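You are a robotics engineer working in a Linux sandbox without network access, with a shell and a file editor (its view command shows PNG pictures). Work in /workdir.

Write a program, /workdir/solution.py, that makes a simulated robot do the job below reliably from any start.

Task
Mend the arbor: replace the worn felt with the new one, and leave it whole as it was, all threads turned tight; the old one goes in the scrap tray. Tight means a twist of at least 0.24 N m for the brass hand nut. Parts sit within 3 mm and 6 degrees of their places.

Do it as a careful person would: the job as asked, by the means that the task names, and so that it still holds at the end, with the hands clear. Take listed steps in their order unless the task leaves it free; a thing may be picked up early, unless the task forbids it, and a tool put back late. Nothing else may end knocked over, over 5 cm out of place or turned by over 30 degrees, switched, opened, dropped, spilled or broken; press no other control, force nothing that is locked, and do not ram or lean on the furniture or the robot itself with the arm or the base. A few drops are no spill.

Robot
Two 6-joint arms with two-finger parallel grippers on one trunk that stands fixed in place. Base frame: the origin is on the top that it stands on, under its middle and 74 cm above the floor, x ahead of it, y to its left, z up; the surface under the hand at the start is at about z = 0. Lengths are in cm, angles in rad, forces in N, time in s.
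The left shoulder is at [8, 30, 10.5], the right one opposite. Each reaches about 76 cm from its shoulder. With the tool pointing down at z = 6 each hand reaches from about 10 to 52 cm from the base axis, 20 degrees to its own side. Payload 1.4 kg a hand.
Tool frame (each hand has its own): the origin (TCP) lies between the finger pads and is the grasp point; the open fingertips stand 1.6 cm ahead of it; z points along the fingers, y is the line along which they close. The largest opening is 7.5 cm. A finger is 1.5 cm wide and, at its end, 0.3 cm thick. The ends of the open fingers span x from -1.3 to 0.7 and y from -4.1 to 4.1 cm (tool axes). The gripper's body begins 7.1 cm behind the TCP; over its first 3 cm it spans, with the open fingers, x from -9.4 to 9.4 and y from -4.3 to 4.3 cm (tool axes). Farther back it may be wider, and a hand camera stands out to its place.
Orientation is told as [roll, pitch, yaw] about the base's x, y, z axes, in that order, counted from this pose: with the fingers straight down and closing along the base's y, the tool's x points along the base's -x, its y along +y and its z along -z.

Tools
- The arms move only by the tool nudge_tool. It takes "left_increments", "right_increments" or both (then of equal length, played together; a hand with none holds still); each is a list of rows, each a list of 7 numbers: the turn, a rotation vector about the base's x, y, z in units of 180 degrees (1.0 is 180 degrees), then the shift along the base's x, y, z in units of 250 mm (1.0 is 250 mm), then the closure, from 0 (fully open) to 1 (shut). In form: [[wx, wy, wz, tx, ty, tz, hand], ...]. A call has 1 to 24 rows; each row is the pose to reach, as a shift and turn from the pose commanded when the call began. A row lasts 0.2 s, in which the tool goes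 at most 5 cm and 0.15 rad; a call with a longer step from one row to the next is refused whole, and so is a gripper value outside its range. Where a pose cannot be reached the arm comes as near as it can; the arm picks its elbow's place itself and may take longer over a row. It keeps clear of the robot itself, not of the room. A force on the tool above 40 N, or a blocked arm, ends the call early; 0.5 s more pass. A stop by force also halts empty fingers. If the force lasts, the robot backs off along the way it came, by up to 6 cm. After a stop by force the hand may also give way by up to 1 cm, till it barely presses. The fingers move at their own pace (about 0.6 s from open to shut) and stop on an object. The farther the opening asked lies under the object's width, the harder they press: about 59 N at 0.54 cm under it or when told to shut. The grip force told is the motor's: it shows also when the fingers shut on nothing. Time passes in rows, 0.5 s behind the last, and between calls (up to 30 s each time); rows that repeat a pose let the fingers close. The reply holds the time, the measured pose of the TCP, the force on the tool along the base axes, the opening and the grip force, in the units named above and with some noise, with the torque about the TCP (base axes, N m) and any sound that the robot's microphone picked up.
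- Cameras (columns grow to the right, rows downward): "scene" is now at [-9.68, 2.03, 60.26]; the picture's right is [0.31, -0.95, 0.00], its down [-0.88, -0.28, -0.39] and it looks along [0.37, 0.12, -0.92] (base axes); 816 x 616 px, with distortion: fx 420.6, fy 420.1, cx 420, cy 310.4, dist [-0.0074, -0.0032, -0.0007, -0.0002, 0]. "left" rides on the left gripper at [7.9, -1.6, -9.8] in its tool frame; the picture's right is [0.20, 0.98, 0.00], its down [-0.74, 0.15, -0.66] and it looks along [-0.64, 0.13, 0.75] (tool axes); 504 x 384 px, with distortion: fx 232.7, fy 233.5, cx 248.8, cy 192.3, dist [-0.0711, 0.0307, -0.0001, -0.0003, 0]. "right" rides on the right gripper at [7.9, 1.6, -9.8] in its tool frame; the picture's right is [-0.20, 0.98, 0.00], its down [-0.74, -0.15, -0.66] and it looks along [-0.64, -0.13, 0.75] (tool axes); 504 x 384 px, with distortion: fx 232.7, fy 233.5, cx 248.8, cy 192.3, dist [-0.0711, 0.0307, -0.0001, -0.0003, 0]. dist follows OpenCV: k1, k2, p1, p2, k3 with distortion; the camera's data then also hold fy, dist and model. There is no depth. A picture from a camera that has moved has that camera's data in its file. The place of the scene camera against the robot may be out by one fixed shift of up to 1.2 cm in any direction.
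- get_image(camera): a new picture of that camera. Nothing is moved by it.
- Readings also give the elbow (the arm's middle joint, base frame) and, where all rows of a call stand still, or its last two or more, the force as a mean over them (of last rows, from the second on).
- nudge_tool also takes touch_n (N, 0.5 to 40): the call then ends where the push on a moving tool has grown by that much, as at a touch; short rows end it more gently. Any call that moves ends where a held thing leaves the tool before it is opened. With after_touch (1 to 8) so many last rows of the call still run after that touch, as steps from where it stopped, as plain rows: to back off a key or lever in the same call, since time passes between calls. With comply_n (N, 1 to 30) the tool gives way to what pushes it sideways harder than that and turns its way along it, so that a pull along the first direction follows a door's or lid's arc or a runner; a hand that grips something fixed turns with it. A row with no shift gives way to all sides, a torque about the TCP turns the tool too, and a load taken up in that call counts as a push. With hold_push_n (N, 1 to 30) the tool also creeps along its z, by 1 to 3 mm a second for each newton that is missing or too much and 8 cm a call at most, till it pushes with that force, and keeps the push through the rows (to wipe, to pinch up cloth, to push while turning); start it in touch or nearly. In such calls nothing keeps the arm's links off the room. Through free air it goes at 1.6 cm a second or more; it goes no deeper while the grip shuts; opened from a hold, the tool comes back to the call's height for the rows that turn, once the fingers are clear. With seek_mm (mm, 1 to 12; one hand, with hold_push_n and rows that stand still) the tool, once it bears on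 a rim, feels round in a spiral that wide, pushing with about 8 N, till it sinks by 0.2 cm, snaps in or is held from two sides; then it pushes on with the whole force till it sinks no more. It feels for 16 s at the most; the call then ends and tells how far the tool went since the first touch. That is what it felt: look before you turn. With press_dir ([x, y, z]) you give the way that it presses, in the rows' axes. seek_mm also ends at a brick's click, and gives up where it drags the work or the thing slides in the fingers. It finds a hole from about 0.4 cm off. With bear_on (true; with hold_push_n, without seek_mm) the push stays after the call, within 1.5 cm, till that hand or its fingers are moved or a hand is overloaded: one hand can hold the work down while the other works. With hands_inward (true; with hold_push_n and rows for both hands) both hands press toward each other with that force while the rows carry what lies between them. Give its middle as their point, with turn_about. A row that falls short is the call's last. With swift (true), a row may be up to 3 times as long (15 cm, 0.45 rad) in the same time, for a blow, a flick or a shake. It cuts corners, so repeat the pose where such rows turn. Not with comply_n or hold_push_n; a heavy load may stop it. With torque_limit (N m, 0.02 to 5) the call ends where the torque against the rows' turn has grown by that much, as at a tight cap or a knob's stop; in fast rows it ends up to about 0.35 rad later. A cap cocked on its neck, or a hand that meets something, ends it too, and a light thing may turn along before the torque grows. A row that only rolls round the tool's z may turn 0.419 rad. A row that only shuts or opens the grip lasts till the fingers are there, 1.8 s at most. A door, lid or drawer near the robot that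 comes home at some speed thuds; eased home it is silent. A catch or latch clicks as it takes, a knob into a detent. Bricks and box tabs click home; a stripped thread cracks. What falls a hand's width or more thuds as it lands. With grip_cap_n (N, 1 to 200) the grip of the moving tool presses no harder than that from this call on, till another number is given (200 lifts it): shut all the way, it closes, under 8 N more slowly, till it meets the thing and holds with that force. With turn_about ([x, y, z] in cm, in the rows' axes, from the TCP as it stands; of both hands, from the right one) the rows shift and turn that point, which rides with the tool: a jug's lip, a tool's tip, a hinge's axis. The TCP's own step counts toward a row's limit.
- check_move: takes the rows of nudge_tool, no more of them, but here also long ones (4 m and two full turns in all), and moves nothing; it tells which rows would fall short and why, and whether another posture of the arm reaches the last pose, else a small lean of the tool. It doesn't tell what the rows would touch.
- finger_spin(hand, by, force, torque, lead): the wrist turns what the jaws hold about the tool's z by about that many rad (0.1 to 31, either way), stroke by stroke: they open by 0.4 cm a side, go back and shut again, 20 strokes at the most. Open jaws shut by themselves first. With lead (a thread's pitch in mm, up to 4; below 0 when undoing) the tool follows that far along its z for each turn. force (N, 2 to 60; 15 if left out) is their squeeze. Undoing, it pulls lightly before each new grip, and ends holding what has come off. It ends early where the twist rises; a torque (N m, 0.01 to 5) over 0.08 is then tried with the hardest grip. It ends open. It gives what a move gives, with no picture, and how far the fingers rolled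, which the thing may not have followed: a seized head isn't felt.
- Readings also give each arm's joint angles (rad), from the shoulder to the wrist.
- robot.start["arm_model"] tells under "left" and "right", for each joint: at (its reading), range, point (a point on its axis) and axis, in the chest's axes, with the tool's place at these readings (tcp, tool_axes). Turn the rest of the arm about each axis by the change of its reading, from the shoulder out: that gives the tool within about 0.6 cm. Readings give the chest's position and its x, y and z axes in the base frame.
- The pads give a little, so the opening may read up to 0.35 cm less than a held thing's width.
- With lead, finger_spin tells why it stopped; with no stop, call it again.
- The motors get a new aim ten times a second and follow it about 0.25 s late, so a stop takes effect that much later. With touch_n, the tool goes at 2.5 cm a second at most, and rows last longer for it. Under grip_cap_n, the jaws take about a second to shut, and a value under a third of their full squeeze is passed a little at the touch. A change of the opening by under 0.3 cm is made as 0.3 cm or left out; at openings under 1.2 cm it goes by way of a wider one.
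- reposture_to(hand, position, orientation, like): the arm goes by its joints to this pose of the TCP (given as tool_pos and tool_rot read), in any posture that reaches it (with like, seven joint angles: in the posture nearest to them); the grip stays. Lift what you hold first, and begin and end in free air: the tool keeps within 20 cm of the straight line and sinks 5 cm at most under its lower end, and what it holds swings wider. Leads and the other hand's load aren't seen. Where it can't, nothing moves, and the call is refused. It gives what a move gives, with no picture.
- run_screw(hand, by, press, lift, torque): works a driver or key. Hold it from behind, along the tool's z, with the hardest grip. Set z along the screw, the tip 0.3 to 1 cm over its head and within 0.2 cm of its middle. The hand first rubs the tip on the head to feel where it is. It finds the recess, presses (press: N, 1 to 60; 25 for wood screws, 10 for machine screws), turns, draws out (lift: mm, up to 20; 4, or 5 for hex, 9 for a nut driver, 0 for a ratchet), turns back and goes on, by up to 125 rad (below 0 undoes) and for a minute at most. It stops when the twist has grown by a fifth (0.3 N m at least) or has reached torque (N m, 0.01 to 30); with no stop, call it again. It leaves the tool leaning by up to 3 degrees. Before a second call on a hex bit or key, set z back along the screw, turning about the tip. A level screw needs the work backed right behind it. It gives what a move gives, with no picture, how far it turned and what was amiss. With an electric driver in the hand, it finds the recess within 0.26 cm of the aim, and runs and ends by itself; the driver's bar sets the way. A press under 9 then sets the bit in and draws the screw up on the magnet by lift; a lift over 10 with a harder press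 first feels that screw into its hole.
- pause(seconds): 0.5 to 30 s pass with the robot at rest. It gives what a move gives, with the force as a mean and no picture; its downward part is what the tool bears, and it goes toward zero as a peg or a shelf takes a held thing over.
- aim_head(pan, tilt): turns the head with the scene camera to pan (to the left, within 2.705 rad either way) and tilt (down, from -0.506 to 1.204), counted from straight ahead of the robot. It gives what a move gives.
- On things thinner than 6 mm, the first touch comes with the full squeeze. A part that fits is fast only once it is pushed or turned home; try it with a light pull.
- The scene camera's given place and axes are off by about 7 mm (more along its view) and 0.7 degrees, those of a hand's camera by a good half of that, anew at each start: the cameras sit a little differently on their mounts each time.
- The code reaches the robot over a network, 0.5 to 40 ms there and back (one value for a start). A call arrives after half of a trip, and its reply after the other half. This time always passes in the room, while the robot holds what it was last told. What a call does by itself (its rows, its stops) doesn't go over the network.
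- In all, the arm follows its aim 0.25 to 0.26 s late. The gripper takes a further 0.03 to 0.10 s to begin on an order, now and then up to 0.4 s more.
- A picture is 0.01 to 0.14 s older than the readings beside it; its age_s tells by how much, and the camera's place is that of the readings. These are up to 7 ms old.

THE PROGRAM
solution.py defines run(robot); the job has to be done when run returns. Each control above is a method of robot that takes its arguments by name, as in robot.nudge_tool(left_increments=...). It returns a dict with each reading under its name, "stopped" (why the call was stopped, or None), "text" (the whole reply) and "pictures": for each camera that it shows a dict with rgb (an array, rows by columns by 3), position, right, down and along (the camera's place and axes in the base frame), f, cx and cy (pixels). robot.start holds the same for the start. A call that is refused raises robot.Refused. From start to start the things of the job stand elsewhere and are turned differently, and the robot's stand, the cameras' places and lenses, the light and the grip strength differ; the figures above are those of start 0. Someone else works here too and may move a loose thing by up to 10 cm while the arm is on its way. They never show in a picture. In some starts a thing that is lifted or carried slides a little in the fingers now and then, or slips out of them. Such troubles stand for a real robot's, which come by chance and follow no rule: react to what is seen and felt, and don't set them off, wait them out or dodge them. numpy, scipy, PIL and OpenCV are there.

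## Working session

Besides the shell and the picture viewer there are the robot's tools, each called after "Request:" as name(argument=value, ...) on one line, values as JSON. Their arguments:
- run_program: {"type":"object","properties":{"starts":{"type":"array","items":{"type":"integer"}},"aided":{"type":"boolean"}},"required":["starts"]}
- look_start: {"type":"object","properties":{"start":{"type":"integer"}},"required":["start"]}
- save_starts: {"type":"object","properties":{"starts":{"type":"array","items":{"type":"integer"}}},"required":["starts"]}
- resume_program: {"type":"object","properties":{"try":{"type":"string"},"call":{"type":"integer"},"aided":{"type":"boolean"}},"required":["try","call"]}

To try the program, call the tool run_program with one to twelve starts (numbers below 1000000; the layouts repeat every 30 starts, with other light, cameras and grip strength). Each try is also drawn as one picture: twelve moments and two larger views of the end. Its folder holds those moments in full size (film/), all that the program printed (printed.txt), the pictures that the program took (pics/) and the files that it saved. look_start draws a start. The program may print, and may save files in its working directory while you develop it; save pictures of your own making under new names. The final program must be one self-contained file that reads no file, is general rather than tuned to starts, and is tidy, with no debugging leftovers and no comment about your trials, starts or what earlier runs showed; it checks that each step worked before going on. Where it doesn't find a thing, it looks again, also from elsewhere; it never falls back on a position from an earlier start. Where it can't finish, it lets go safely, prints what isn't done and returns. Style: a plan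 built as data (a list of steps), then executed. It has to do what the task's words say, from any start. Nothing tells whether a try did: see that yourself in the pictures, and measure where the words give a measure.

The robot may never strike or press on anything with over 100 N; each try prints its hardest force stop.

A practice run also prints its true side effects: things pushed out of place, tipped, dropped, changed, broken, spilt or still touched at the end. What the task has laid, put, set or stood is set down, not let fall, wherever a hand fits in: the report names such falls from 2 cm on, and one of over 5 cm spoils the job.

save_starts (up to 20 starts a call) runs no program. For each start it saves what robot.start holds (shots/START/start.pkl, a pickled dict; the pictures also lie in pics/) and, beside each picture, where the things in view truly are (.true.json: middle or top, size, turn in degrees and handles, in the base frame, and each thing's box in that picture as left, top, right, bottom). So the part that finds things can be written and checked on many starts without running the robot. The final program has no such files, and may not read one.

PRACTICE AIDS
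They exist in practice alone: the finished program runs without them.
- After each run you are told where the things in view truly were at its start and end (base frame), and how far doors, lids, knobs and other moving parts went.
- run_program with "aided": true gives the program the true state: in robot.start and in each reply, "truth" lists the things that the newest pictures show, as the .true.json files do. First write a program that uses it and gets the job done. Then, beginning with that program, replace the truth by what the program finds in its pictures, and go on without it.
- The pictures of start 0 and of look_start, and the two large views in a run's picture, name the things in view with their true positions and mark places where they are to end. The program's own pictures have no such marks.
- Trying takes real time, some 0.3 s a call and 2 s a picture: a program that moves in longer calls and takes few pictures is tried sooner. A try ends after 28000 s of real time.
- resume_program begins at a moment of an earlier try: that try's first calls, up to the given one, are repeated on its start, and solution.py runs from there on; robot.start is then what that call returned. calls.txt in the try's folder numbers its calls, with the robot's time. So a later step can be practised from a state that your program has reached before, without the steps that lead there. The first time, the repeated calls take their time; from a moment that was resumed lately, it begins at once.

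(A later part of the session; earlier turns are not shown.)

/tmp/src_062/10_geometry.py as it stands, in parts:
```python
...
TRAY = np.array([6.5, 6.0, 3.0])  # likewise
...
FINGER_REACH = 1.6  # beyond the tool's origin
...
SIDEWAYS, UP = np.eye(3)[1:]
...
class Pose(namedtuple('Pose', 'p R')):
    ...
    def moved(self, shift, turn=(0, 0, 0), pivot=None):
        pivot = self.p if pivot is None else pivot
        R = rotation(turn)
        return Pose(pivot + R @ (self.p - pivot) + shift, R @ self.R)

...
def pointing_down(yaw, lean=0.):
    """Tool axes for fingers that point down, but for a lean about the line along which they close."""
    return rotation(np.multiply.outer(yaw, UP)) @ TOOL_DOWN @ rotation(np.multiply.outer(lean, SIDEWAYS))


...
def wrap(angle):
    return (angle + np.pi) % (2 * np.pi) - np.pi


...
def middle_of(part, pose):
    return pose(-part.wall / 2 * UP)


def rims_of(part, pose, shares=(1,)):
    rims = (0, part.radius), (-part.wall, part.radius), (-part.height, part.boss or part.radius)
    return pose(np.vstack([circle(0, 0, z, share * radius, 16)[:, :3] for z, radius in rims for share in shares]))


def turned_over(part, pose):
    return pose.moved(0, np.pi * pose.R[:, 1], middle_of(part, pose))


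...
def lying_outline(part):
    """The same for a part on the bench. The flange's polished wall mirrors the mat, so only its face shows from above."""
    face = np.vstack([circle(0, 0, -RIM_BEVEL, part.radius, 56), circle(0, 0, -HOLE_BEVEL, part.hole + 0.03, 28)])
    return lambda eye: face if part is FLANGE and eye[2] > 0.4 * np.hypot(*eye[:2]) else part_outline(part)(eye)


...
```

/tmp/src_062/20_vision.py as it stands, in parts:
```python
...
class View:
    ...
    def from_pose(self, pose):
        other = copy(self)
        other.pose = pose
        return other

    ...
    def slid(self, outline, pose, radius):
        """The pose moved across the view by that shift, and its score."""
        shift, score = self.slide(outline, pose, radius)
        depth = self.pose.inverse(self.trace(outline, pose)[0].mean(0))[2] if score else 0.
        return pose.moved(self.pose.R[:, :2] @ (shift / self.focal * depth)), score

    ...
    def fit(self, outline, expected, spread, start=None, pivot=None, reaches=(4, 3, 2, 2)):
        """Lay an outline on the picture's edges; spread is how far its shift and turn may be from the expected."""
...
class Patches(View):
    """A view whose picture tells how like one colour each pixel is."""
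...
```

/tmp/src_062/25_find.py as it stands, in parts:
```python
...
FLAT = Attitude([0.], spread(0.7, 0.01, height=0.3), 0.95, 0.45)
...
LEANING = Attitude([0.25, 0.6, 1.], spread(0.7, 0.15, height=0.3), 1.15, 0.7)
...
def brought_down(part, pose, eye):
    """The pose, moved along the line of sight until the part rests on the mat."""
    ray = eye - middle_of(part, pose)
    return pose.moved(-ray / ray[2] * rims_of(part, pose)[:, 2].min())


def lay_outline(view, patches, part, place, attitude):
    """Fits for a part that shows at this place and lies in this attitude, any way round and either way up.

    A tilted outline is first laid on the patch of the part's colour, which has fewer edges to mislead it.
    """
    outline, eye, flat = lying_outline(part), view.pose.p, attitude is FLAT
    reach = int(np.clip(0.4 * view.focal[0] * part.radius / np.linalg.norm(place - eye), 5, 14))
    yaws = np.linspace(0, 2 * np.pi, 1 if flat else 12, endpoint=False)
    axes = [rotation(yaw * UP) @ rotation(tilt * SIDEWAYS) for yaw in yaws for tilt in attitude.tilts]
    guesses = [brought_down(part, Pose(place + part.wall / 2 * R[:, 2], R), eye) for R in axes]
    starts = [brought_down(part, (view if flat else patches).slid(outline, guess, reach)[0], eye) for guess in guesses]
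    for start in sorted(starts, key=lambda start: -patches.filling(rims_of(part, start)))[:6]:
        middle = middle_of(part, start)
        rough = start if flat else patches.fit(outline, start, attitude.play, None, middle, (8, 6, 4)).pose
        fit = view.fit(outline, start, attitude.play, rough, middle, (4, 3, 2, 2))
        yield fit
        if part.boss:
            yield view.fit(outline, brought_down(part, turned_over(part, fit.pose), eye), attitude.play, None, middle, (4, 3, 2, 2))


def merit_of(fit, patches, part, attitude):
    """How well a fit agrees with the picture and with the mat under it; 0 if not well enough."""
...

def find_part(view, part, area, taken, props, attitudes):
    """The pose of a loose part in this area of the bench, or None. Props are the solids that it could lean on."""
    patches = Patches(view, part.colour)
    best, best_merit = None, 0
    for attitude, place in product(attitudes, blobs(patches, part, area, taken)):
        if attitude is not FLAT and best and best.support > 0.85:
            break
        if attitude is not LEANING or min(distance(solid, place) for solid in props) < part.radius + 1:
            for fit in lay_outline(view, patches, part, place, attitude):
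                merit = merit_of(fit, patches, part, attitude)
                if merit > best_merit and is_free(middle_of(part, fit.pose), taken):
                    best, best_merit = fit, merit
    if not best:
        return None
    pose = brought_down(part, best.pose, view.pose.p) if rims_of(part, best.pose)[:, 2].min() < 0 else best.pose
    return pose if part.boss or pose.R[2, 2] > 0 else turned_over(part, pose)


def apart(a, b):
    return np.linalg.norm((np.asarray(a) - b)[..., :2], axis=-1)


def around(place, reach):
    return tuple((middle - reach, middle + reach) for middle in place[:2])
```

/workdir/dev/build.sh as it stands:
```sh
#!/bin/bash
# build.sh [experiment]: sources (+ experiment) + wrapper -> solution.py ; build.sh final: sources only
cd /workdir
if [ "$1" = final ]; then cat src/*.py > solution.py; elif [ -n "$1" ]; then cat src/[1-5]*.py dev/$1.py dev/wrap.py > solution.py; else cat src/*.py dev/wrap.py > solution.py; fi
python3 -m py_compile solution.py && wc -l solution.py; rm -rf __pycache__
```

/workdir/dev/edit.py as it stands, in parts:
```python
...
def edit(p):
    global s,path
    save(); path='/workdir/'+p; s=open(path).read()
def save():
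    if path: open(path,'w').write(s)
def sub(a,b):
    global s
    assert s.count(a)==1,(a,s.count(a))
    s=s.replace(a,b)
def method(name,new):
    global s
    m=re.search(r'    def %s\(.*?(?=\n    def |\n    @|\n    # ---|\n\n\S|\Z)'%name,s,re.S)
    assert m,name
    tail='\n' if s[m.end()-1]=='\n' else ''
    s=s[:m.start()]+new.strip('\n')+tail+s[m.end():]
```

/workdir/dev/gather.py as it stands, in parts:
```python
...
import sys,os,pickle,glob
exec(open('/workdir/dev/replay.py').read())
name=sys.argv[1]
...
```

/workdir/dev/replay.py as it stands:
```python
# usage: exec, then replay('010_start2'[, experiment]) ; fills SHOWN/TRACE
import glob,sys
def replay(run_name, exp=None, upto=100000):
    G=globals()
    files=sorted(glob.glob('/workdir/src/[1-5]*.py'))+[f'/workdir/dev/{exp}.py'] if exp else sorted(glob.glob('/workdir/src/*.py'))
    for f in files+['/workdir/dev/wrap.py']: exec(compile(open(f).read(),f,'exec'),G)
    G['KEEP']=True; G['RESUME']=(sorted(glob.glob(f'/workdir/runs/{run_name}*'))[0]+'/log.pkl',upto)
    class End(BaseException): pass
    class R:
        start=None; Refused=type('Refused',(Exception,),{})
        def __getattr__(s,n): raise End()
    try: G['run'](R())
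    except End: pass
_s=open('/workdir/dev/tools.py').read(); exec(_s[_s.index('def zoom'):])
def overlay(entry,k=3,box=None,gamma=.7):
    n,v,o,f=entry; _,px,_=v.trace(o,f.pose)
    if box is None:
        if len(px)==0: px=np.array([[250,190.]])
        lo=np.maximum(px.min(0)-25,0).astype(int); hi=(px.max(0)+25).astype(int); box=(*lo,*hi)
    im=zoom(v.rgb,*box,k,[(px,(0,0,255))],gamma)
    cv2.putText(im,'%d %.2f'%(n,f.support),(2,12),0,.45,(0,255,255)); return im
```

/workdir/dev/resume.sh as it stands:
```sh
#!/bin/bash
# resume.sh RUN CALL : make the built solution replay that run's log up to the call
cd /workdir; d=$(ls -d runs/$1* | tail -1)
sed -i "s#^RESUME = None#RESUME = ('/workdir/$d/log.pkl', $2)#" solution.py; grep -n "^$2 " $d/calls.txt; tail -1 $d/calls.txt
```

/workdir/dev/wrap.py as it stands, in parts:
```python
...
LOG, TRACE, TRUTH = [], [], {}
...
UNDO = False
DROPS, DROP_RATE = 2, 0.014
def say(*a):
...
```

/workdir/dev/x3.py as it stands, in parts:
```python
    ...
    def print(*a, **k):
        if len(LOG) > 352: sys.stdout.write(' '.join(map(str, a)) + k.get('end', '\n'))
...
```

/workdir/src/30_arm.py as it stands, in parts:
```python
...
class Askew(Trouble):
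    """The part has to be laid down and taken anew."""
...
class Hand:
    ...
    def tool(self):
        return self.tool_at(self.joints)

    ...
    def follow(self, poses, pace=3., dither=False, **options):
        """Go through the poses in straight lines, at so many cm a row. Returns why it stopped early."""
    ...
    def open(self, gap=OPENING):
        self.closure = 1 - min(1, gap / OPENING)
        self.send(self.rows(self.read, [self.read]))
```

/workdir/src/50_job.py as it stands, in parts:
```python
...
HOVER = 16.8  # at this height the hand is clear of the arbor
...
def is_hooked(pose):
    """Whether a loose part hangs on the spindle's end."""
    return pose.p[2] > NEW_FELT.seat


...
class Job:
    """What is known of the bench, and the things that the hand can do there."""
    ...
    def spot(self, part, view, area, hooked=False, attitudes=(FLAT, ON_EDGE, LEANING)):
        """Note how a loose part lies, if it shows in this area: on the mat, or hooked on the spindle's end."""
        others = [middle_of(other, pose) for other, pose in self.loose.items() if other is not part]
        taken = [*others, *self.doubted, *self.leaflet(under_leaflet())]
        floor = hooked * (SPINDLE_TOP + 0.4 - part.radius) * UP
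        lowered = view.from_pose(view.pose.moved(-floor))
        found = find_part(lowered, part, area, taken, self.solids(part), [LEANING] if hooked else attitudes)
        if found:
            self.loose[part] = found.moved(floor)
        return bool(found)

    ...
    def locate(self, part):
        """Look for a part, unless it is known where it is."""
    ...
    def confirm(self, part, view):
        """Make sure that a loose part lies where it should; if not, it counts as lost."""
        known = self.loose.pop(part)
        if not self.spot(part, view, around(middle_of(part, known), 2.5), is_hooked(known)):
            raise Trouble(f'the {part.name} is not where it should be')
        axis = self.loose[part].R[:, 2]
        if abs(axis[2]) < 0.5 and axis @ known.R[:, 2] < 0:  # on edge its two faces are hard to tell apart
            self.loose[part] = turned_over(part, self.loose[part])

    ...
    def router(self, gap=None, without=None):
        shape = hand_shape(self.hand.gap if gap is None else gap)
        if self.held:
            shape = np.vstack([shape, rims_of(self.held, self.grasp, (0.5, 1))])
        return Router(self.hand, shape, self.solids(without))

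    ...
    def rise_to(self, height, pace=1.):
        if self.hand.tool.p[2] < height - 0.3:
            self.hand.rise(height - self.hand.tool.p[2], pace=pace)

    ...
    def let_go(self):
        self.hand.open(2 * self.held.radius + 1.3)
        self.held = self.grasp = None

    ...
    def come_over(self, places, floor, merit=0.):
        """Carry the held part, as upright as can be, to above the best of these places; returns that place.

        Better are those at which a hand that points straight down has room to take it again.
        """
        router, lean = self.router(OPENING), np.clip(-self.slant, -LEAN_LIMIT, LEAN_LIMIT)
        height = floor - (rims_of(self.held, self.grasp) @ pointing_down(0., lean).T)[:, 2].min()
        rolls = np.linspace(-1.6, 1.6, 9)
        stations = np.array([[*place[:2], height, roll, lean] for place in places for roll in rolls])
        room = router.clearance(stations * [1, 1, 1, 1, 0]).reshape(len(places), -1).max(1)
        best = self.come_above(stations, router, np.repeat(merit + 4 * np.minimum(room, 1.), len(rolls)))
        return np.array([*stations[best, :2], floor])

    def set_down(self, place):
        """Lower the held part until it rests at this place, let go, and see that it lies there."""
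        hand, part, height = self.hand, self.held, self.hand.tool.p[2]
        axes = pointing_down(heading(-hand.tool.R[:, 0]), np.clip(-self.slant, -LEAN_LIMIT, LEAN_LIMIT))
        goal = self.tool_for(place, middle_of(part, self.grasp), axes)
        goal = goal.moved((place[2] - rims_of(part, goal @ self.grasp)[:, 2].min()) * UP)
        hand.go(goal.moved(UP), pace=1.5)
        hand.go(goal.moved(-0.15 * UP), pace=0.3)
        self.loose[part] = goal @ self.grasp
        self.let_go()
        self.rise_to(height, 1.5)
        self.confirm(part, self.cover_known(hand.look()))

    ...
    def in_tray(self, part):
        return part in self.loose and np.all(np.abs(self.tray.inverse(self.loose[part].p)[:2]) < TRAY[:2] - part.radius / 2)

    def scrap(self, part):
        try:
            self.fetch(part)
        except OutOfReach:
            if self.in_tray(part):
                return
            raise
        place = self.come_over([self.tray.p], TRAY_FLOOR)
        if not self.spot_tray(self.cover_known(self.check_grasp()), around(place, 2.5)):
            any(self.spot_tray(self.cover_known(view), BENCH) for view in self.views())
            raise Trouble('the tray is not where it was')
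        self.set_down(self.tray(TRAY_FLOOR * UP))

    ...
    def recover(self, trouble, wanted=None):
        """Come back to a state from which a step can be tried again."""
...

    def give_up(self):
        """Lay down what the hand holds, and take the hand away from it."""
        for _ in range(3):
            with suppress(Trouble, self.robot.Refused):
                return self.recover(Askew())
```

```bash
cd /workdir && grep -n "def rims_of" -A8 src/10_geometry.py; grep -n "^MAST\|^SHOULDER\|^NUT\|^FLANGE\|^NEW_FELT\|^WORN\|^TRAY\|^Part" -A1 src/10_geometry.py; awk '/DROPPED/{f=1} f' runs/064_start2038/trace.txt | grep -v "check left" | cut -c1-170 | head -75
```

```text
169:def rims_of(part, pose, shares=(1,)):
170-    rims = (0, part.radius), (-part.wall, part.radius), (-part.height, part.boss or part.radius)
171-    return pose(np.vstack([circle(0, 0, z, share * radius, 16)[:, :3] for z, radius in rims for share in shares]))
172-
173-
174-def turned_over(part, pose):
175-    return pose.moved(0, np.pi * pose.R[:, 1], middle_of(part, pose))
176-
177-
31:Part = namedtuple('Part', 'name colour radius height wall boss hole seat grip_depth soft')
32:NUT = Part('brass hand nut', BRASS, 1.825, 1.9, 1.38, 1.16, 0.63, 12.0, 1.45, False)
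33:FLANGE = Part('steel flange', STEEL, 2.135, 1.1, 1.03, 0, 0.625, 10.9, 0.85, False)
34:WORN_FELT = Part('worn felt', SOOT, 2.91, 2.5, 2.44, 0, 0.64, 8.4, 1.8, True)
35:NEW_FELT = Part('new felt', CREAM, 2.91, 2.5, 2.44, 0, 0.64, 8.4, 1.8, True)
36-RIM_BEVEL, HOLE_BEVEL, KNURL = 0.07, 0.11, 0.07
--
43:TRAY = np.array([6.5, 6.0, 3.0])  # likewise
44:TRAY_FLOOR = 0.4
45-LEAFLET_HALF_WIDTH, LEAFLET_STRUT_HALF_WIDTH, LEAFLET_LENGTH, LEAFLET_LEAN = 21., 15., 29.7, 0.47
46:MAST = (4., 5.), (6., 5.), (10.3, 3.7), (60., 2.2)  # heights and radii of the head's mast
47:SHOULDER = (15.5, 5.5), (20., 2.5)
48-ARM_FOOT = np.array([0, 7, 5.7]), 4.5  # with the room that the robot keeps round it
   #93 t190 n16 d [-12.52   4.43  -9.13] w-0.91 -> [12.19 11.61 17.27] yaw-0.304 F [0.5, -0.2, 0.1] Mz 0.01 gap 4.68 DROPPED: the held thing left the tool
   TROUBLE in come_above the part slipped out of the fingers []
recover . brass hand nut
   #94 t192 n1 d [0. 0. 0.] w0.00 -> [12.17 11.64 17.27] yaw-0.304 F [0.5, 0.3, 0.2] Mz -0.02 gap 4.98
  #95 t193 n1 d [0. 0. 0.] w0.00 -> [12.18 11.64 17.27] yaw-0.302 F [0.0, -0.9, 0.9] Mz 0.01 gap 7.47
 #96 pic left [('brass', [5.9, 3.3, 2.0], 120)]
 find brass hand nut [5.7 3.  2. ] axis[-0.82 -0.2  -0.54] [(0.74, 138), (0.72, 131), (0.71, 131)] 58
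pick_up brass hand nut
  #97 t194 n1 d [0. 0. 0.] w0.00 -> [12.18 11.64 17.27] yaw-0.302 F [-0.2, 0.3, -0.2] Mz -0.01 gap 5.37
 come_to_pick brass hand nut
  come_above array . array
    #99 t199 n20 d [-4.76 -6.57 -9.92] w-2.11 -> [7.32 5.33 7.38] yaw-2.513 F [-0.1, 2.9, 0.0] Mz -0.03 gap 5.37
  come_above = .
 come_to_pick = ([ 6.26  3.34  2.55 -1.02 -0.7 ],1.45)
   #100 pic left
   find brass hand nut [5.65 3.53 2.09] axis[-0.84 -0.17 -0.52] [(0.91, 164), (0.91, 163), (0.74, 119)] 38
   #101 t203 n12 d [-0.01  0.06 -1.42] w0.00 -> [7.45 5.19 6.04] yaw-2.522 F [0.3, -1.3, -0.3] Mz -0.02 gap 5.37
   #102 pic left
   find brass hand nut [5.74 3.49 2.05] axis[-0.84 -0.17 -0.52] [(0.9, 163), (0.9, 163), (0.9, 163)] 38
   #103 t206 n11 d [-0.04  0.19 -0.11] w0.00 -> [7.36 5.29 5.95] yaw-2.513 F [0.9, -1.0, -0.1] Mz -0.02 gap 5.37
   #104 pic left
   find brass hand nut [5.74 3.47 2.05] axis[-0.84 -0.16 -0.52] [(0.9, 164), (0.9, 163), (0.78, 119)] 38
  #105 t209 n6 d [ 0.02  0.14 -3.44] w-0.00 -> [7.34 5.51 2.57] yaw-2.517 F [-0.4, 0.0, 1.1] Mz -0.02 gap 5.37
  #106 pic left
  find brass hand nut [5.63 3.26 1.89] axis[ 0.6   0.59 -0.54] [(0.5, 116), (0.47, 128), (0.47, 124)] 38
  TROUBLE in pick_up the brass hand nut lies otherwise than it seemed [(0.21, 124), (0.25, 130), (0.3, 126)]
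recover . brass hand nut
  #107 t210 n1 d [0. 0. 0.] w0.00 -> [7.32 5.49 2.57] yaw-2.517 F [-0.4, 1.0, 0.8] Mz -0.01 gap 7.47
  #108 t212 n5 d [ 0.04 -0.11  4.78] w0.00 -> [7.37 5.35 7.09] yaw-2.515 F [3.7, -3.0, 0.4] Mz -0.03 gap 7.47
pick_up brass hand nut
  #109 t213 n1 d [0. 0. 0.] w0.00 -> [7.41 5.37 7.09] yaw-2.512 F [0.8, 0.2, -0.4] Mz 0.02 gap 5.37
 come_to_pick brass hand nut
  come_above array . array
    #111 t214 n2 d [-0.11  0.11  0.06] w0.19 -> [7.26 5.42 7.33] yaw-2.318 F [1.6, -1.9, 1.1] Mz -0.04 gap 5.37
  come_above = .
 come_to_pick = ([ 6.11  3.71  2.44 -0.81 -0.7 ],1.45)
   #112 pic left [('brass', [6.0, 3.1, 2.0], 118)]
   find brass hand nut [5.56 3.15 1.83] axis[0.55 0.83 0.  ] [(0.64, 114), (0.62, 119), (0.62, 115)] 38
   TROUBLE in steer the brass hand nut lies otherwise than it seemed [(0.45, 117), (0.45, 116), (0.42, 161)]
recover . brass hand nut
  #113 t215 n1 d [0. 0. 0.] w0.00 -> [7.3  5.42 7.31] yaw-2.320 F [0.8, -1.3, 0.1] Mz -0.02 gap 7.47
pick_up brass hand nut
  #114 t216 n1 d [0. 0. 0.] w0.00 -> [7.28 5.44 7.29] yaw-2.321 F [0.5, -1.3, -0.1] Mz -0.01 gap 5.37
 come_to_pick brass hand nut
  come_above array . array
    #116 t218 n2 d [ 0.15  0.39 -0.33] w0.20 -> [7.33 5.78 7.07] yaw-2.128 F [2.1, 0.2, 1.8] Mz -0.02 gap 5.37
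  come_above = .
 come_to_pick = ([ 6.19  4.02  2.87 -0.61 -0.7 ],0.80)
   #117 pic left
   find brass hand nut [5.68 3.26 2.05] axis[-0.88 -0.09 -0.46] [(0.82, 117), (0.81, 151), (0.62, 116)] 38
   TROUBLE in steer the brass hand nut lies otherwise than it seemed [(0.62, 116), (0.53, 116), (0.39, 160)]
recover . brass hand nut
  #118 t219 n1 d [0. 0. 0.] w0.00 -> [7.41 5.77 7.05] yaw-2.127 F [0.9, -0.3, -0.1] Mz 0.01 gap 7.47
pick_up brass hand nut
  #119 t220 n1 d [0. 0. 0.] w0.00 -> [7.4  5.83 6.96] yaw-2.126 F [0.9, -0.8, 0.4] Mz -0.02 gap 5.37
 come_to_pick brass hand nut
  come_above array . array
    TROUBLE in come_above the hand cannot get down there []
recover . brass hand nut
  #120 t221 n1 d [0. 0. 0.] w0.00 -> [7.42 5.83 6.96] yaw-2.126 F [-0.2, 0.3, 0.2] Mz 0.01 gap 7.47
 #121 pic left
 #122 pic scene []
 find brass hand nut None [(0.31, 112), (0.28, 148), (0.28, 148)] 20
 #123 pic scene
 find brass hand nut None [(0.36, 131), (0.35, 131), (0.32, 133)] 20
 #124 t228 n24 d [14.09 -2.5   9.63] w0.88 -> [21.41  3.41 16.68] yaw-1.239 F [1.6, -4.0, 2.8] Mz -0.02 gap 7.47
 #125 t230 n4 d [-1.56  5.26  0.2 ] w0.18 -> [20.12  8.57 16.8 ] yaw-1.058 F [1.1, -3.4, 1.4] Mz 0.0 gap 7.47
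 #126 pic left [('steel', [19.0, 7.0, 11.5], 0), ('worn ', [19.0, 7.0, 9.7], 0)]
 #127 t233 n12 d [-0.38 -0.02 -0.07] w1.51 -> [19.63  8.53 16.71] yaw0.445 F [1.7, -2.4, 1.8] Mz -0.05 gap 7.47
 #128 pic left
 find brass hand nut None [(0.5, 129), (0.5, 129), (0.47, 126)] 58
 #129 t240 n24 d [ 4.04  7.15 -1.46] w-2.47 -> [23.68 15.75 15.35] yaw-2.016 F [3.7, -3.5, 2.4] Mz 0.08 gap 7.47
 #130 t241 n5 d [-3.68 -6.85  1.2 ] w-0.52 -> [19.82  8.71 16.47] yaw-2.545 F [0.2, 1.2, 0.0] Mz -0.02 gap 7.47
 #131 pic left
 #132 pic scene
```

View /workdir/runs/064_start2038/film.png

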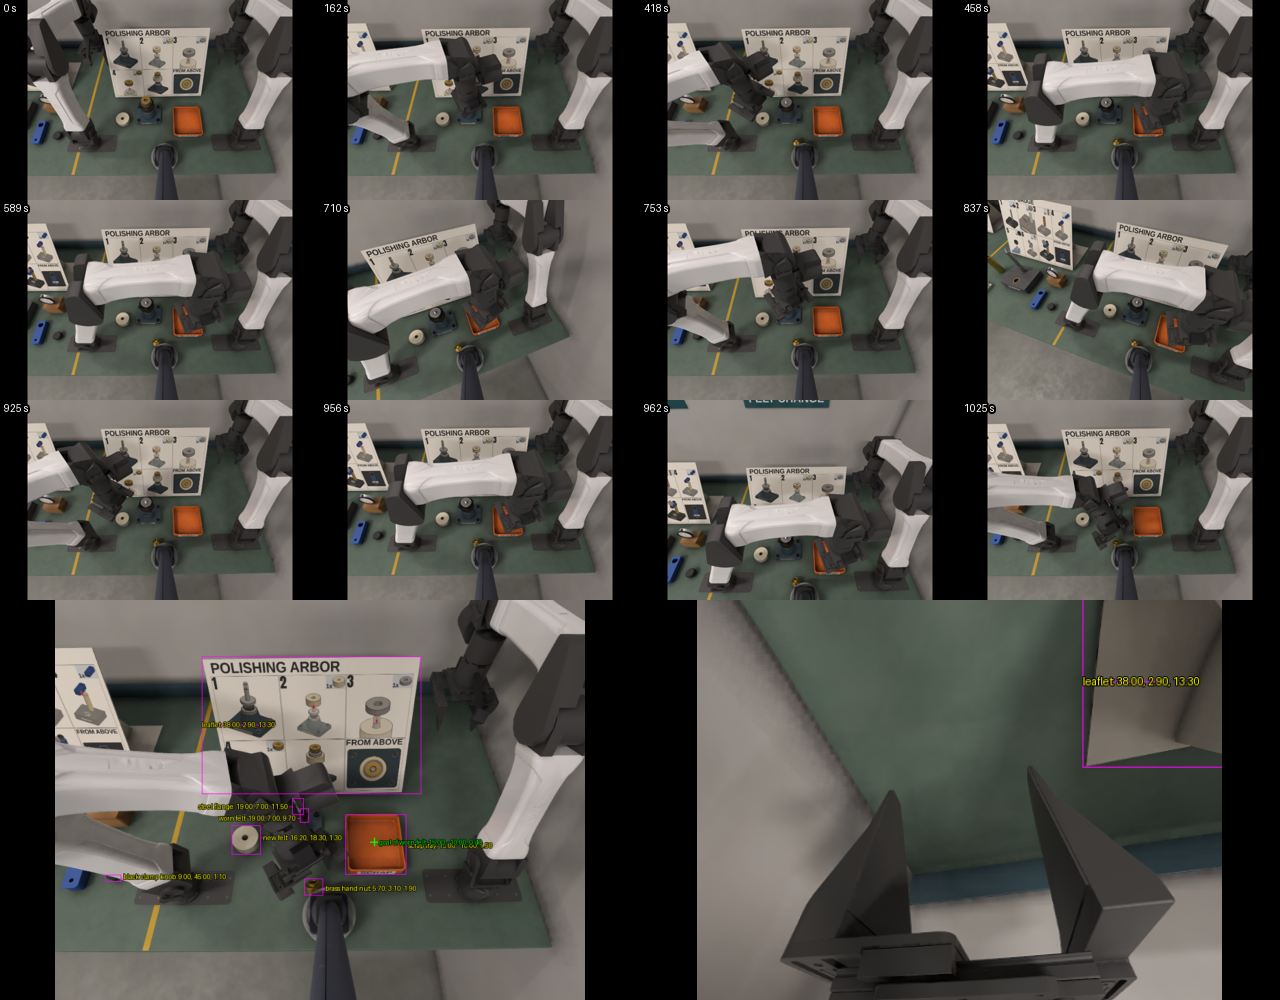

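```bash
cd /workdir && awk '/take_off worn/{f=1} f' runs/064_start2041/trace.txt | grep -v "check left" | cut -c1-170 | sed -n 18,75p; sed -n 1,227p src/20_vision.py | grep -n "def fit\b" -A42
```

```text
   fit_grasp = True
   grasp [-0.12  0.   -0.19] tilt[0.2 0. ] [(0.89, 87), (0.87, 87)]
come_over ([14.98 -9.84  0.  ]) 0.40
 come_above array . array
   #148 t258 n12 d [ -3.64 -16.62  -9.22] w-0.70 -> [16.1  -8.45  7.87] yaw-1.684 F [0.0, 2.2, -0.8] Mz 0.01 gap 6.9 DROPPED: the held thing left the tool
   TROUBLE in come_above the part slipped out of the fingers []
recover . worn felt
   #149 t259 n1 d [0. 0. 0.] w0.00 -> [16.12 -8.53  7.86] yaw-1.686 F [0.6, 1.2, 0.3] Mz 0.04 gap 7.2
  #150 t260 n1 d [0. 0. 0.] w0.00 -> [16.12 -8.5   7.88] yaw-1.688 F [0.3, 3.1, -0.3] Mz 0.06 gap 7.5
 #151 pic left [('worn ', [14.8, -7.4, 2.8], 27)]
 find worn felt None [(0.74, 39), (0.71, 41), (0.62, 60)] 51
 #152 pic scene []
 find worn felt [14.68 -7.52  2.72] axis[-0.02 -0.48  0.88] [(0.75, 122), (0.75, 122), (0.58, 102)] 101
pick_up worn felt
  #153 t263 n1 d [0. 0. 0.] w0.00 -> [16.06 -8.58  7.77] yaw-1.686 F [0.6, -0.8, 0.5] Mz 0.01 gap 7.5
 come_to_pick worn felt
  come_above array . array
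    #155 t264 n3 d [-0.27  2.53  0.31] w0.10 -> [15.68 -6.03  7.85] yaw-1.597 F [1.1, -4.4, 0.6] Mz -0.01 gap 7.5
  come_above = .
 come_to_pick = ([14.69 -7.37  3.74 -0.3   0.  ],1.80)
   #156 pic left
   find worn felt [14.61 -7.69  3.42] axis[-0.02 -0.44  0.9 ] [(0.77, 119), (0.77, 119), (0.72, 119)] 38
   #157 t268 n11 d [ 0.11 -0.11  0.3 ] w0.01 -> [15.86 -6.03  8.32] yaw-1.580 F [-0.6, 4.0, -1.7] Mz 0.0 gap 7.5
   #158 pic left
   find worn felt None [(0.39, 116), (0.33, 119), (0.33, 117)] 63
   TROUBLE in steer the worn felt is not where it should be [(0.24, 113), (0.2, 100), (0.26, 117)]
recover . worn felt
  #159 t271 n1 d [0. 0. 0.] w0.00 -> [15.87 -6.05  8.33] yaw-1.580 F [-0.3, 0.5, 0.3] Mz -0.03 gap 7.5
 #160 pic left
 find worn felt None [(0.56, 43), (0.55, 47), (0.55, 47)] 52
 #161 pic scene
 find worn felt [14.68 -7.57  2.73] axis[ 0.09 -0.47  0.88] [(0.64, 119), (0.62, 122), (0.6, 102)] 113
pick_up worn felt
  #162 t274 n1 d [0. 0. 0.] w0.00 -> [15.87 -6.05  8.33] yaw-1.580 F [0.5, 1.4, -0.4] Mz -0.02 gap 7.5
 come_to_pick worn felt
  come_above array . array
    #164 t275 n3 d [-0.15 -0.11 -0.27] w0.30 -> [15.64 -6.15  8.22] yaw-1.283 F [-2.9, 7.6, -2.2] Mz -0.1 gap 7.5
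  come_above = .
 come_to_pick = ([14.64 -7.43  3.75  0.    0.  ],1.80)
   #165 pic left
   find worn felt None [(0.38, 120), (0.37, 115), (0.36, 118)] 51
   TROUBLE in steer the worn felt is not where it should be [(0.32, 119), (0.18, 117), (0.31, 116)]
recover . worn felt
  #166 t277 n1 d [0. 0. 0.] w0.00 -> [15.61 -6.14  8.24] yaw-1.283 F [0.0, 1.9, -1.1] Mz -0.01 gap 7.5
 #167 pic left
 find worn felt None [(0.48, 44), (0.47, 119), (0.46, 46)] 51
 #168 pic scene
 find worn felt [14.7  -7.54  2.73] axis[ 0.01 -0.48  0.88] [(0.71, 122), (0.71, 122), (0.71, 121)] 101
pick_up worn felt
  #169 t280 n1 d [0. 0. 0.] w0.00 -> [15.62 -6.14  8.24] yaw-1.283 F [-0.5, 2.0, -0.2] Mz 0.0 gap 7.5
 come_to_pick worn felt
  come_above array . array
    #171 t281 n2 d [ 0.17  0.05 -0.16] w-0.20 -> [15.88 -6.09  7.87] yaw-1.473 F [0.1, -2.7, -0.3] Mz 0.02 gap 7.5
  come_above = .
 come_to_pick = ([14.7  -7.39  3.75 -0.2   0.  ],1.80)
   #172 pic left
   find worn felt None [(0.4, 116), (0.4, 115), (0.38, 69)] 26
   TROUBLE in steer the worn felt is not where it should be [(0.32, 115), (0.23, 69), (0.38, 69)]
138:    def fit(self, outline, expected, spread, start=None, pivot=None, reaches=(4, 3, 2, 2)):
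139-        """Lay an outline on the picture's edges; spread is how far its shift and turn may be from the expected."""
140-        pivot = expected.p if pivot is None else pivot
141-        pose = expected if start is None else start
142-        prior = np.diag(1 / np.asarray(spread, float) ** 2)
143-        for reach in reaches:
144-            points, pixels, normals = self.trace(outline, pose)
145-            if len(points) < 12:
146-                return Fit(pose, 0., len(points))
147-            offset, clear = self.nearest_edges(pixels, normals, reach)
148-            hub = (pose @ expected.inverse)(pivot)
149-            astray = np.r_[hub - pivot, expected.way_to(pose)[1]]
150-            slope = np.einsum('ni,nij->nj', normals, self.jacobian(points, hub))
151-            step = np.zeros(6)
152-            for width in (reach, reach / 2, reach / 3, reach / 4):
153-                weighted = slope.T * clear / (1 + ((offset - slope @ step) / width) ** 2) ** 2
154-                step = np.linalg.solve(weighted @ slope + prior, weighted @ offset - prior @ astray)
155-            pose = pose.moved(step[:3], step[3:], hub)
156-        return Fit(pose, float(np.mean((clear > 0.3) & (np.abs(offset - slope @ step) < 0.9))), len(points))
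157-
158-
159-class Patches(View):
160-    """A view whose picture tells how like one colour each pixel is."""
161-
162-    def __init__(self, view, colour):
163-        self.likeness = np.exp(-0.5 * (((view.tint - view.mat - colour.tint) / colour.tolerance) ** 4).sum(2)).astype(np.float32)
164-        super().__init__({**view.picture, 'rgb': np.dstack([255 * self.likeness] * 3)}, view.pose)
165-        self.open = view.open
166-
167-    def share(self, points):
168-        """The mean likeness over each row of points, of which half at least should be in sight."""
169-        pixels = self.pixel(points)
170-        seen = self.shows(pixels)
171-        return (self.sample(self.likeness, pixels) * seen).sum(1) / np.maximum(seen.sum(1), points.shape[1] / 2)
172-
173-    def lack(self, points):
174-        """The share of the points that are in sight and have another colour."""
175-        pixels = self.pixel(points)
176-        return np.mean((1 - self.sample(self.likeness, pixels[None])[0]) * self.shows(pixels))
177-
178-    def filling(self, corners):
179-        """How much greater the likeness is on the body with these corners than round it."""
180-        body = cv2.fillConvexPoly(np.zeros_like(self.open), cv2.convexHull(np.round(self.pixel(corners)).astype(np.int32)), 1)
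```

```bash
cd /workdir && cp -r src /tmp/src_064 && grep -n "def slid" -A22 src/20_vision.py && cat > /tmp/d41.py <<'E'
import sys
exec(open('/workdir/dev/replay.py').read())
def rep(run_name, upto):
    G=globals()
    for f in sorted(glob.glob('/workdir/src/*.py'))+['/workdir/dev/wrap.py']: exec(compile(open(f).read(),f,'exec'),G)
    G['KEEP']=True; G['RESUME']=(sorted(glob.glob(f'/workdir/runs/{run_name}*'))[0]+'/log.pkl',upto)
    old=Job.confirm
    def confirm(self, part, view):
        known=self.loose[part]
        if abs(known.R[2,2])<0.97:
            patches=Patches(view, part.colour); outline=lying_outline(part); mid=middle_of(part,known); out=[]
            for name,start in (('none',known),('v12',view.slid(outline,known,12)[0]),('p14',patches.slid(outline,known,14)[0]),('p25',patches.slid(outline,known,25)[0])):
                for rough in (0,1):
                    s=start if not rough else patches.fit(outline,start,LEANING.play,None,middle_of(part,start),(8,6,4)).pose
                    f=view.fit(outline,start,LEANING.play,s,middle_of(part,start),(4,3,2,2))
                    out.append('%s%d %.2f/%.2f'%(name,rough,f.support,merit_of(f,patches,part,LEANING)))
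            tr=[t for t in LOG[-1][2].get('truth',[]) if t['name']==part.name]
            print(len(LOG)-1,'known',mid,known.R[:,2],'|',' '.join(out), tr and (tr[0]['centre'],tr[0]['tilt']))
        return old(self,part,view)
    Job.confirm=confirm
    class End(BaseException): pass
    class R:
        start=None; Refused=type('Refused',(Exception,),{})
        def __getattr__(s,n): raise End()
    try: G['run'](R())
    except End: pass
rep(sys.argv[1],int(sys.argv[2]))
E
(python3 /tmp/d41.py 064_start2041 215 | grep known > /tmp/o1 &  python3 /tmp/d41.py 064_start2038 120 | grep known > /tmp/o2; wait); cut -c1-260 /tmp/o1 /tmp/o2
```

```text
117:    def slide(self, outline, pose, radius):
118-        """The shift of the outline in the picture that suits the edges best, and its score."""
119-        _, pixels, normals = self.trace(outline, pose)
120-        if len(pixels) < 12:
121-            return np.zeros(2), 0.
122-        span = np.arange(-radius, radius + 1.)
123-        shifts = np.stack(np.meshgrid(span, span), -1).reshape(-1, 2)
124-        score = np.minimum(self.edge_strength(pixels[:, None] + shifts, normals), 0.06).mean(0) / 0.06
125-        return shifts[score.argmax()], score.max()
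126-
127:    def slid(self, outline, pose, radius):
128-        """The pose moved across the view by that shift, and its score."""
129-        shift, score = self.slide(outline, pose, radius)
130-        depth = self.pose.inverse(self.trace(outline, pose)[0].mean(0))[2] if score else 0.
131-        return pose.moved(self.pose.R[:, :2] @ (shift / self.focal * depth)), score
132-
133-    def jacobian(self, points, pivot):
134-        """Change of the points' pixels with a shift and a turn about the pivot."""
135-        moves = [np.broadcast_to(axis, points.shape) for axis in np.eye(3)] + [np.cross(axis, points - pivot) for axis in np.eye(3)]
136-        return np.stack([(self.pixel(points + 1e-4 * move) - self.pixel(points)) / 1e-4 for move in moves], -1)
137-
138-    def fit(self, outline, expected, spread, start=None, pivot=None, reaches=(4, 3, 2, 2)):
139-        """Lay an outline on the picture's edges; spread is how far its shift and turn may be from the expected."""
140-        pivot = expected.p if pivot is None else pivot
141-        pose = expected if start is None else start
142-        prior = np.diag(1 / np.asarray(spread, float) ** 2)
143-        for reach in reaches:
144-            points, pixels, normals = self.trace(outline, pose)
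145-            if len(points) < 12:
146-                return Fit(pose, 0., len(points))
147-            offset, clear = self.nearest_edges(pixels, normals, reach)
148-            hub = (pose @ expected.inverse)(pivot)
149-            astray = np.r_[hub - pivot, expected.way_to(pose)[1]]
156 known [14.68 -7.52  2.72] [-0.02 -0.48  0.88] | none0 0.25/0.00 none1 0.77/1.60 v120 0.76/1.58 v121 0.77/1.60 p140 0.76/1.59 p141 0.77/1.60 p250 0.76/1.59 p251 0.77/1.60 ([14.8, -7.4, 2.8], 27)
158 known [14.61 -7.69  3.42] [-0.02 -0.44  0.9 ] | none0 0.82/1.64 none1 0.82/1.64 v120 0.82/1.64 v121 0.82/1.64 p140 0.82/1.64 p141 0.82/1.64 p250 0.82/1.64 p251 0.82/1.64 ([14.8, -7.4, 2.8], 27)
165 known [14.68 -7.57  2.73] [ 0.09 -0.47  0.88] | none0 0.32/0.00 none1 0.78/1.61 v120 0.78/1.61 v121 0.78/1.61 p140 0.79/1.61 p141 0.78/1.61 p250 0.79/1.61 p251 0.78/1.61 ([14.8, -7.4, 2.8], 27)
172 known [14.7  -7.54  2.73] [ 0.01 -0.48  0.88] | none0 0.24/0.00 none1 0.79/1.61 v120 0.78/1.61 v121 0.79/1.61 p140 0.78/1.61 p141 0.79/1.61 p250 0.78/1.61 p251 0.79/1.61 ([14.8, -7.4, 2.8], 27)
179 known [14.68 -7.54  2.74] [ 0.03 -0.49  0.87] | none0 0.25/0.00 none1 0.76/0.00 v120 0.60/0.00 v121 0.76/0.00 p140 0.63/0.00 p141 0.75/0.00 p250 0.63/0.00 p251 0.75/0.00 ([14.8, -7.4, 2.8], 27)
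190 known [14.85 -7.58  2.93] [-0.04 -0.41  0.91] | none0 0.25/0.00 none1 0.80/1.61 v120 0.80/1.61 v121 0.80/1.61 p140 0.78/1.59 p141 0.80/1.61 p250 0.78/1.59 p251 0.80/1.61 ([14.8, -7.4, 2.8], 27)
201 known [14.86 -7.59  2.98] [-0.03 -0.4   0.91] | none0 0.30/0.00 none1 0.73/0.00 v120 0.73/0.00 v121 0.73/0.00 p140 0.72/0.00 p141 0.73/0.00 p250 0.72/0.00 p251 0.73/0.00 ([14.8, -7.4, 2.8], 27)
212 known [14.78 -7.66  2.98] [-0.03 -0.41  0.91] | none0 0.81/1.64 none1 0.81/1.64 v120 0.81/1.64 v121 0.81/1.64 p140 0.81/1.64 p141 0.81/1.64 p250 0.81/1.64 p251 0.81/1.64 ([14.8, -7.4, 2.8], 27)
100 known [5.7 3.  2. ] [-0.82 -0.2  -0.54] | none0 0.41/0.00 none1 0.42/0.00 v120 0.91/1.76 v121 0.92/1.77 p140 0.91/1.76 p141 0.92/1.77 p250 0.91/1.76 p251 0.92/1.77 ([5.9, 3.3, 2.0], 120)
102 known [5.65 3.53 2.09] [-0.84 -0.17 -0.52] | none0 0.89/1.72 none1 0.89/1.72 v120 0.89/1.72 v121 0.89/1.72 p140 0.89/1.72 p141 0.89/1.72 p250 0.89/1.72 p251 0.89/1.72 ([5.9, 3.3, 2.0], 120)
104 known [5.74 3.49 2.05] [-0.84 -0.17 -0.52] | none0 0.89/1.72 none1 0.89/1.72 v120 0.89/1.72 v121 0.89/1.72 p140 0.89/1.72 p141 0.89/1.72 p250 0.89/1.72 p251 0.89/1.72 ([5.9, 3.3, 2.0], 120)
106 known [5.74 3.47 2.05] [-0.84 -0.16 -0.52] | none0 0.78/1.41 none1 0.78/1.41 v120 0.78/1.41 v121 0.78/1.41 p140 0.78/1.41 p141 0.78/1.41 p250 0.78/1.41 p251 0.78/1.41 ([5.9, 3.3, 2.0], 120)
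112 known [5.63 3.26 1.89] [ 0.6   0.59 -0.54] | none0 0.46/0.00 none1 0.49/0.00 v120 0.46/0.00 v121 0.50/1.13 p140 0.47/0.00 p141 0.50/1.13 p250 0.47/0.00 p251 0.50/1.13 ([6.0, 3.1, 2.0], 118)
117 known [5.56 3.15 1.83] [0.55 0.83 0.  ] | none0 0.49/0.00 none1 0.48/0.00 v120 0.48/0.00 v121 0.50/1.18 p140 0.48/0.00 p141 0.50/1.18 p250 0.48/0.00 p251 0.50/1.18 ([6.0, 3.1, 2.0], 118)
```

```bash
cd /workdir && grep -n "def spread" -A4 src/*.py && cat > /tmp/e1.py <<'E'
exec(open('/workdir/dev/edit.py').read())
edit('src/25_find.py')
sub('''def lay_outline(view, patches, part, place, attitude):
    """Fits for a part that shows at this place and lies in this attitude, any way round and either way up.

    A tilted outline is first laid on the patch of the part's colour, which has fewer edges to mislead it.
    """
    outline, eye, flat''','''def settle(view, patches, part, start, attitude):
    """The fit from this start. A tilted outline is first laid on the patch of the part's colour, which has fewer edges."""
    outline, middle = lying_outline(part), middle_of(part, start)
    rough = start if attitude is FLAT else patches.fit(outline, start, attitude.play, None, middle, (8, 6, 4)).pose
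    return view.fit(outline, start, attitude.play, rough, middle, (4, 3, 2, 2))


def lay_outline(view, patches, part, place, attitude):
    """Fits for a part that shows at this place and lies in this attitude, any way round and either way up."""
    outline, eye, flat''')
sub('''        middle = middle_of(part, start)
        rough = start if flat else patches.fit(outline, start, attitude.play, None, middle, (8, 6, 4)).pose
        fit = view.fit(outline, start, attitude.play, rough, middle, (4, 3, 2, 2))
        yield fit
        if part.boss:
            yield view.fit(outline, brought_down(part, turned_over(part, fit.pose), eye), attitude.play, None, middle, (4, 3, 2, 2))
''','''        fit = settle(view, patches, part, start, attitude)
        yield fit
        if part.boss:
            flipped = brought_down(part, turned_over(part, fit.pose), eye)
            yield view.fit(outline, flipped, attitude.play, None, middle_of(part, start), (4, 3, 2, 2))
''')
sub('''def find_part(view, part, area, taken, props, attitudes):
    """The pose of a loose part in this area of the bench, or None. Props are the solids that it could lean on."""
    patches = Patches(view, part.colour)
    best, best_merit = None, 0
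''','''def find_part(view, part, known, area, taken, props, attitudes):
    """The pose of a loose part in this area of the bench, or None. Props are the solids that it could lean on.

    If it is known to lie tilted, that pose is tried first.
    """
    patches = Patches(view, part.colour)
    best, best_merit = None, 0
    if known and abs(known.R[2, 2]) < 0.97:
        fit = settle(view, patches, part, view.slid(lying_outline(part), known, 12)[0], LEANING)
        best_merit = merit_of(fit, patches, part, LEANING)
        best = fit if best_merit else None
''')
edit('src/50_job.py')
sub('''        lowered = view.from_pose(view.pose.moved(-floor))
        found = find_part(lowered, part, area, taken,''','''        lowered, known = view.from_pose(view.pose.moved(-floor)), part in self.loose and self.loose[part].moved(-floor)
        found = find_part(lowered, part, known, area, taken,''')
sub('''        known = self.loose.pop(part)
        if not self.spot(part, view, around(middle_of(part, known), 2.5), is_hooked(known)):
''','''        known = self.loose[part]
        if not self.spot(part, view, around(middle_of(part, known), 2.5), is_hooked(known)):
            del self.loose[part]
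''')
sub("height = floor - (rims_of(self.held, self.grasp) @ pointing_down(0., lean).T)[:, 2].min()","height = floor - (router.shape @ pointing_down(0., lean).T)[:, 2].min()")
sub("goal = goal.moved((place[2] - rims_of(part, goal @ self.grasp)[:, 2].min()) * UP)","goal = goal.moved((place[2] - goal(self.router().shape)[:, 2].min()) * UP)")
sub('''    def scrap(self, part):
        try:
''','''    def scrap(self, part):
        """Set a part down in the tray. One that has fallen in is left there if the hand does not get it."""
        self.locate(part)
        if self.in_tray(part) and sum(apart(station, self.tray.p) < TRAY[0] for station in self.tried) > 3:
            return
        try:
''')
method('give_up','''
    def give_up(self):
        """Lay down what the hand holds, at worst on whatever is under it, and take the hand away from it."""
        for _ in range(3):
            with suppress(Trouble, ValueError, self.robot.Refused):
                return self.recover(Askew())
        with suppress(Trouble, self.robot.Refused):
            if self.held:
                self.hand.follow([self.hand.tool.moved((FINGER_REACH - self.hand.tool.p[2]) * UP)], pace=0.5, touch_n=15)
                self.let_go()
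            self.rise_to(HOVER)
''')
save()
E
python3 /tmp/e1.py && tail -c 300 src/50_job.py | cat -A | tail -3; dev/build.sh; awk 'length > 132 {print FILENAME": "FNR": "length}' src/*.py; cat /tmp/cmp.py; grep -n "find_part" /tmp/b3.py dev/*.py | cut -c1-170
```

```text
src/20_vision.py:185:def spread(shift, tilt, yaw=None, height=None):
src/20_vision.py-186-    return [shift, shift, shift if height is None else height, tilt, tilt, tilt if yaw is None else yaw]
src/20_vision.py-187-
src/20_vision.py-188-
src/20_vision.py-189-def best_of(fits):
                self.hand.follow([self.hand.tool.moved((FINGER_REACH - self.hand.tool.p[2]) * UP)], pace=0.5, touch_n=15)$
                self.let_go()$
            self.rise_to(HOVER)$
1835 solution.py
import sys
exec(open('/workdir/dev/replay.py').read())
import io,contextlib
with contextlib.redirect_stdout(io.StringIO()): replay(sys.argv[1])
old=pickle.load(open(RESUME[0],'rb')); bad=[]
for n,(a,b) in enumerate(zip(old,LOG)):
    if a[0]=='nudge_tool':
        ra,rb=np.array(a[1]['left_increments']),np.array(b[1]['left_increments'])
        if ra.shape!=rb.shape or np.abs(ra-rb).max()>0.01: bad.append((n,len(ra),len(rb)))
print(sys.argv[1],[t["centre"][:2] for t in old[0][2]["truth"] if t["name"]=="new felt"],len(old),len(LOG),bad[:3],[l.strip() for l in TRACE if "come_over =" in l][:6],[l.strip()[12:] for l in open(RESUME[0].replace("log.pkl","trace.txt")) if "come_over =" in l][:6])
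/tmp/b3.py:13:        t0=time.time(); f=find_part(v,part,around(c,2.5),[],props(d),(FLAT,ON_EDGE,LEANING)); T.append(time.time()-t0)
dev/wrap.py:86:_find_part = find_part
dev/wrap.py:87:def find_part(*a, **k):
dev/wrap.py:88:    n = len(FITS); r = _find_part(*a, **k)
```

```bash
cd /workdir && nproc; for r in 2034 2035 2040 2042 2044 2045 2043 2039 2036; do (python3 /tmp/cmp.py 064_start$r 2>&1 | tail -1 | cut -c1-110) & done; wait; for r in 2037 2038 2041; do echo $r; grep -c DROPPED runs/064_start$r/trace.txt; grep -n DROPPED runs/064_start$r/trace.txt | cut -c1-30; tail -1 runs/064_start$r/calls.txt; done; sed -n 294,300p runs/064_start2037/calls.txt; sed -n 104,109p runs/064_start2038/calls.txt; sed -n 156,162p runs/064_start2041/calls.txt
```

```text
Shell command timed out.
Tool interaction exceeded 880.0 seconds.
```

```bash

```

```text
(no output)
```

```bash
pkill -f cmp.py; nproc; free -g; cd /workdir; ls -la runs/064_start2034/log.pkl; df -h /workdir | tail -1
```

```text
2
               total        used        free      shared  buff/cache   available
Mem:               3           0           3           0           0           3
Swap:              0           0           0
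-rw-r--r-- 1 agent agent 55318870 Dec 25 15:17 runs/064_start2034/log.pkl
/dev/vda        252G   28G   54G  34% /
```

```bash
cd /workdir && for r in 2034 2040 2044 2043; do timeout 100 python3 /tmp/cmp.py 064_start$r 2>&1 | tail -1 | cut -c1-110; done; for r in 2037 2038 2041; do echo $r; grep -n DROPPED runs/064_start$r/trace.txt | cut -c1-30; tail -1 runs/064_start$r/calls.txt; done; sed -n 294,300p runs/064_start2037/calls.txt; sed -n 104,109p runs/064_start2038/calls.txt; sed -n 156,162p runs/064_start2041/calls.txt
```

```text
064_start2034 [[28.4, 18.0]] 359 359 [] ['come_over = [17. 20.  0.]', 'come_over = [ 5. 12.  0.]', 'come_over 
064_start2040 [[18.1, 21.3]] 373 373 [] ['come_over = [ 6. 11.  0.]', 'come_over = [28. 23.  0.]', 'come_over 
064_start2044 [[19.2, 21.1]] 364 364 [] ['come_over = [ 5. 12.  0.]', 'come_over = [27. 26.  0.]', 'come_over 
064_start2043 [[13.0, 14.7]] 467 467 [] ['come_over = [26. 19.  0.]', 'come_over = [18. 25.  0.]', 'come_over 
2037
351:   #192 t308 n14 d [ 9.51 
395:   #215 t344 n12 d [-0.2  
299 446.5 s get_image
2038
163:   #93 t190 n16 d [-12.52 
476 1024.8 s nudge_tool
2041
203:  #112 t215 n4 d [-0.31 -0
269:   #148 t258 n12 d [ -3.64
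372 770.2 s nudge_tool
294 442.2 s nudge_tool
295 442.2 s get_image
296 443.4 s nudge_tool
297 444.7 s nudge_tool
298 446.5 s nudge_tool
299 446.5 s get_image
104 206.2 s nudge_tool
105 206.2 s get_image
106 208.6 s nudge_tool
107 208.6 s get_image
108 210.2 s nudge_tool
109 211.7 s nudge_tool
156 263.4 s check_move
157 264.5 s nudge_tool
158 264.5 s get_image
159 268.3 s nudge_tool
160 268.3 s get_image
161 270.6 s nudge_tool
162 270.6 s get_image
```

```bash
cd /workdir && sed -i 's/^DROPS, DROP_RATE = 2,/DROPS, DROP_RATE = 0,/' dev/wrap.py && dev/build.sh && dev/resume.sh 064_start2037 297 && grep "^RESUME\|^DROPS" solution.py
```

```text
1835 solution.py
297:297 444.7 s nudge_tool
299 446.5 s get_image
RESUME = ('/workdir/runs/064_start2037/log.pkl', 297)
DROPS, DROP_RATE = 0, 0.014
```

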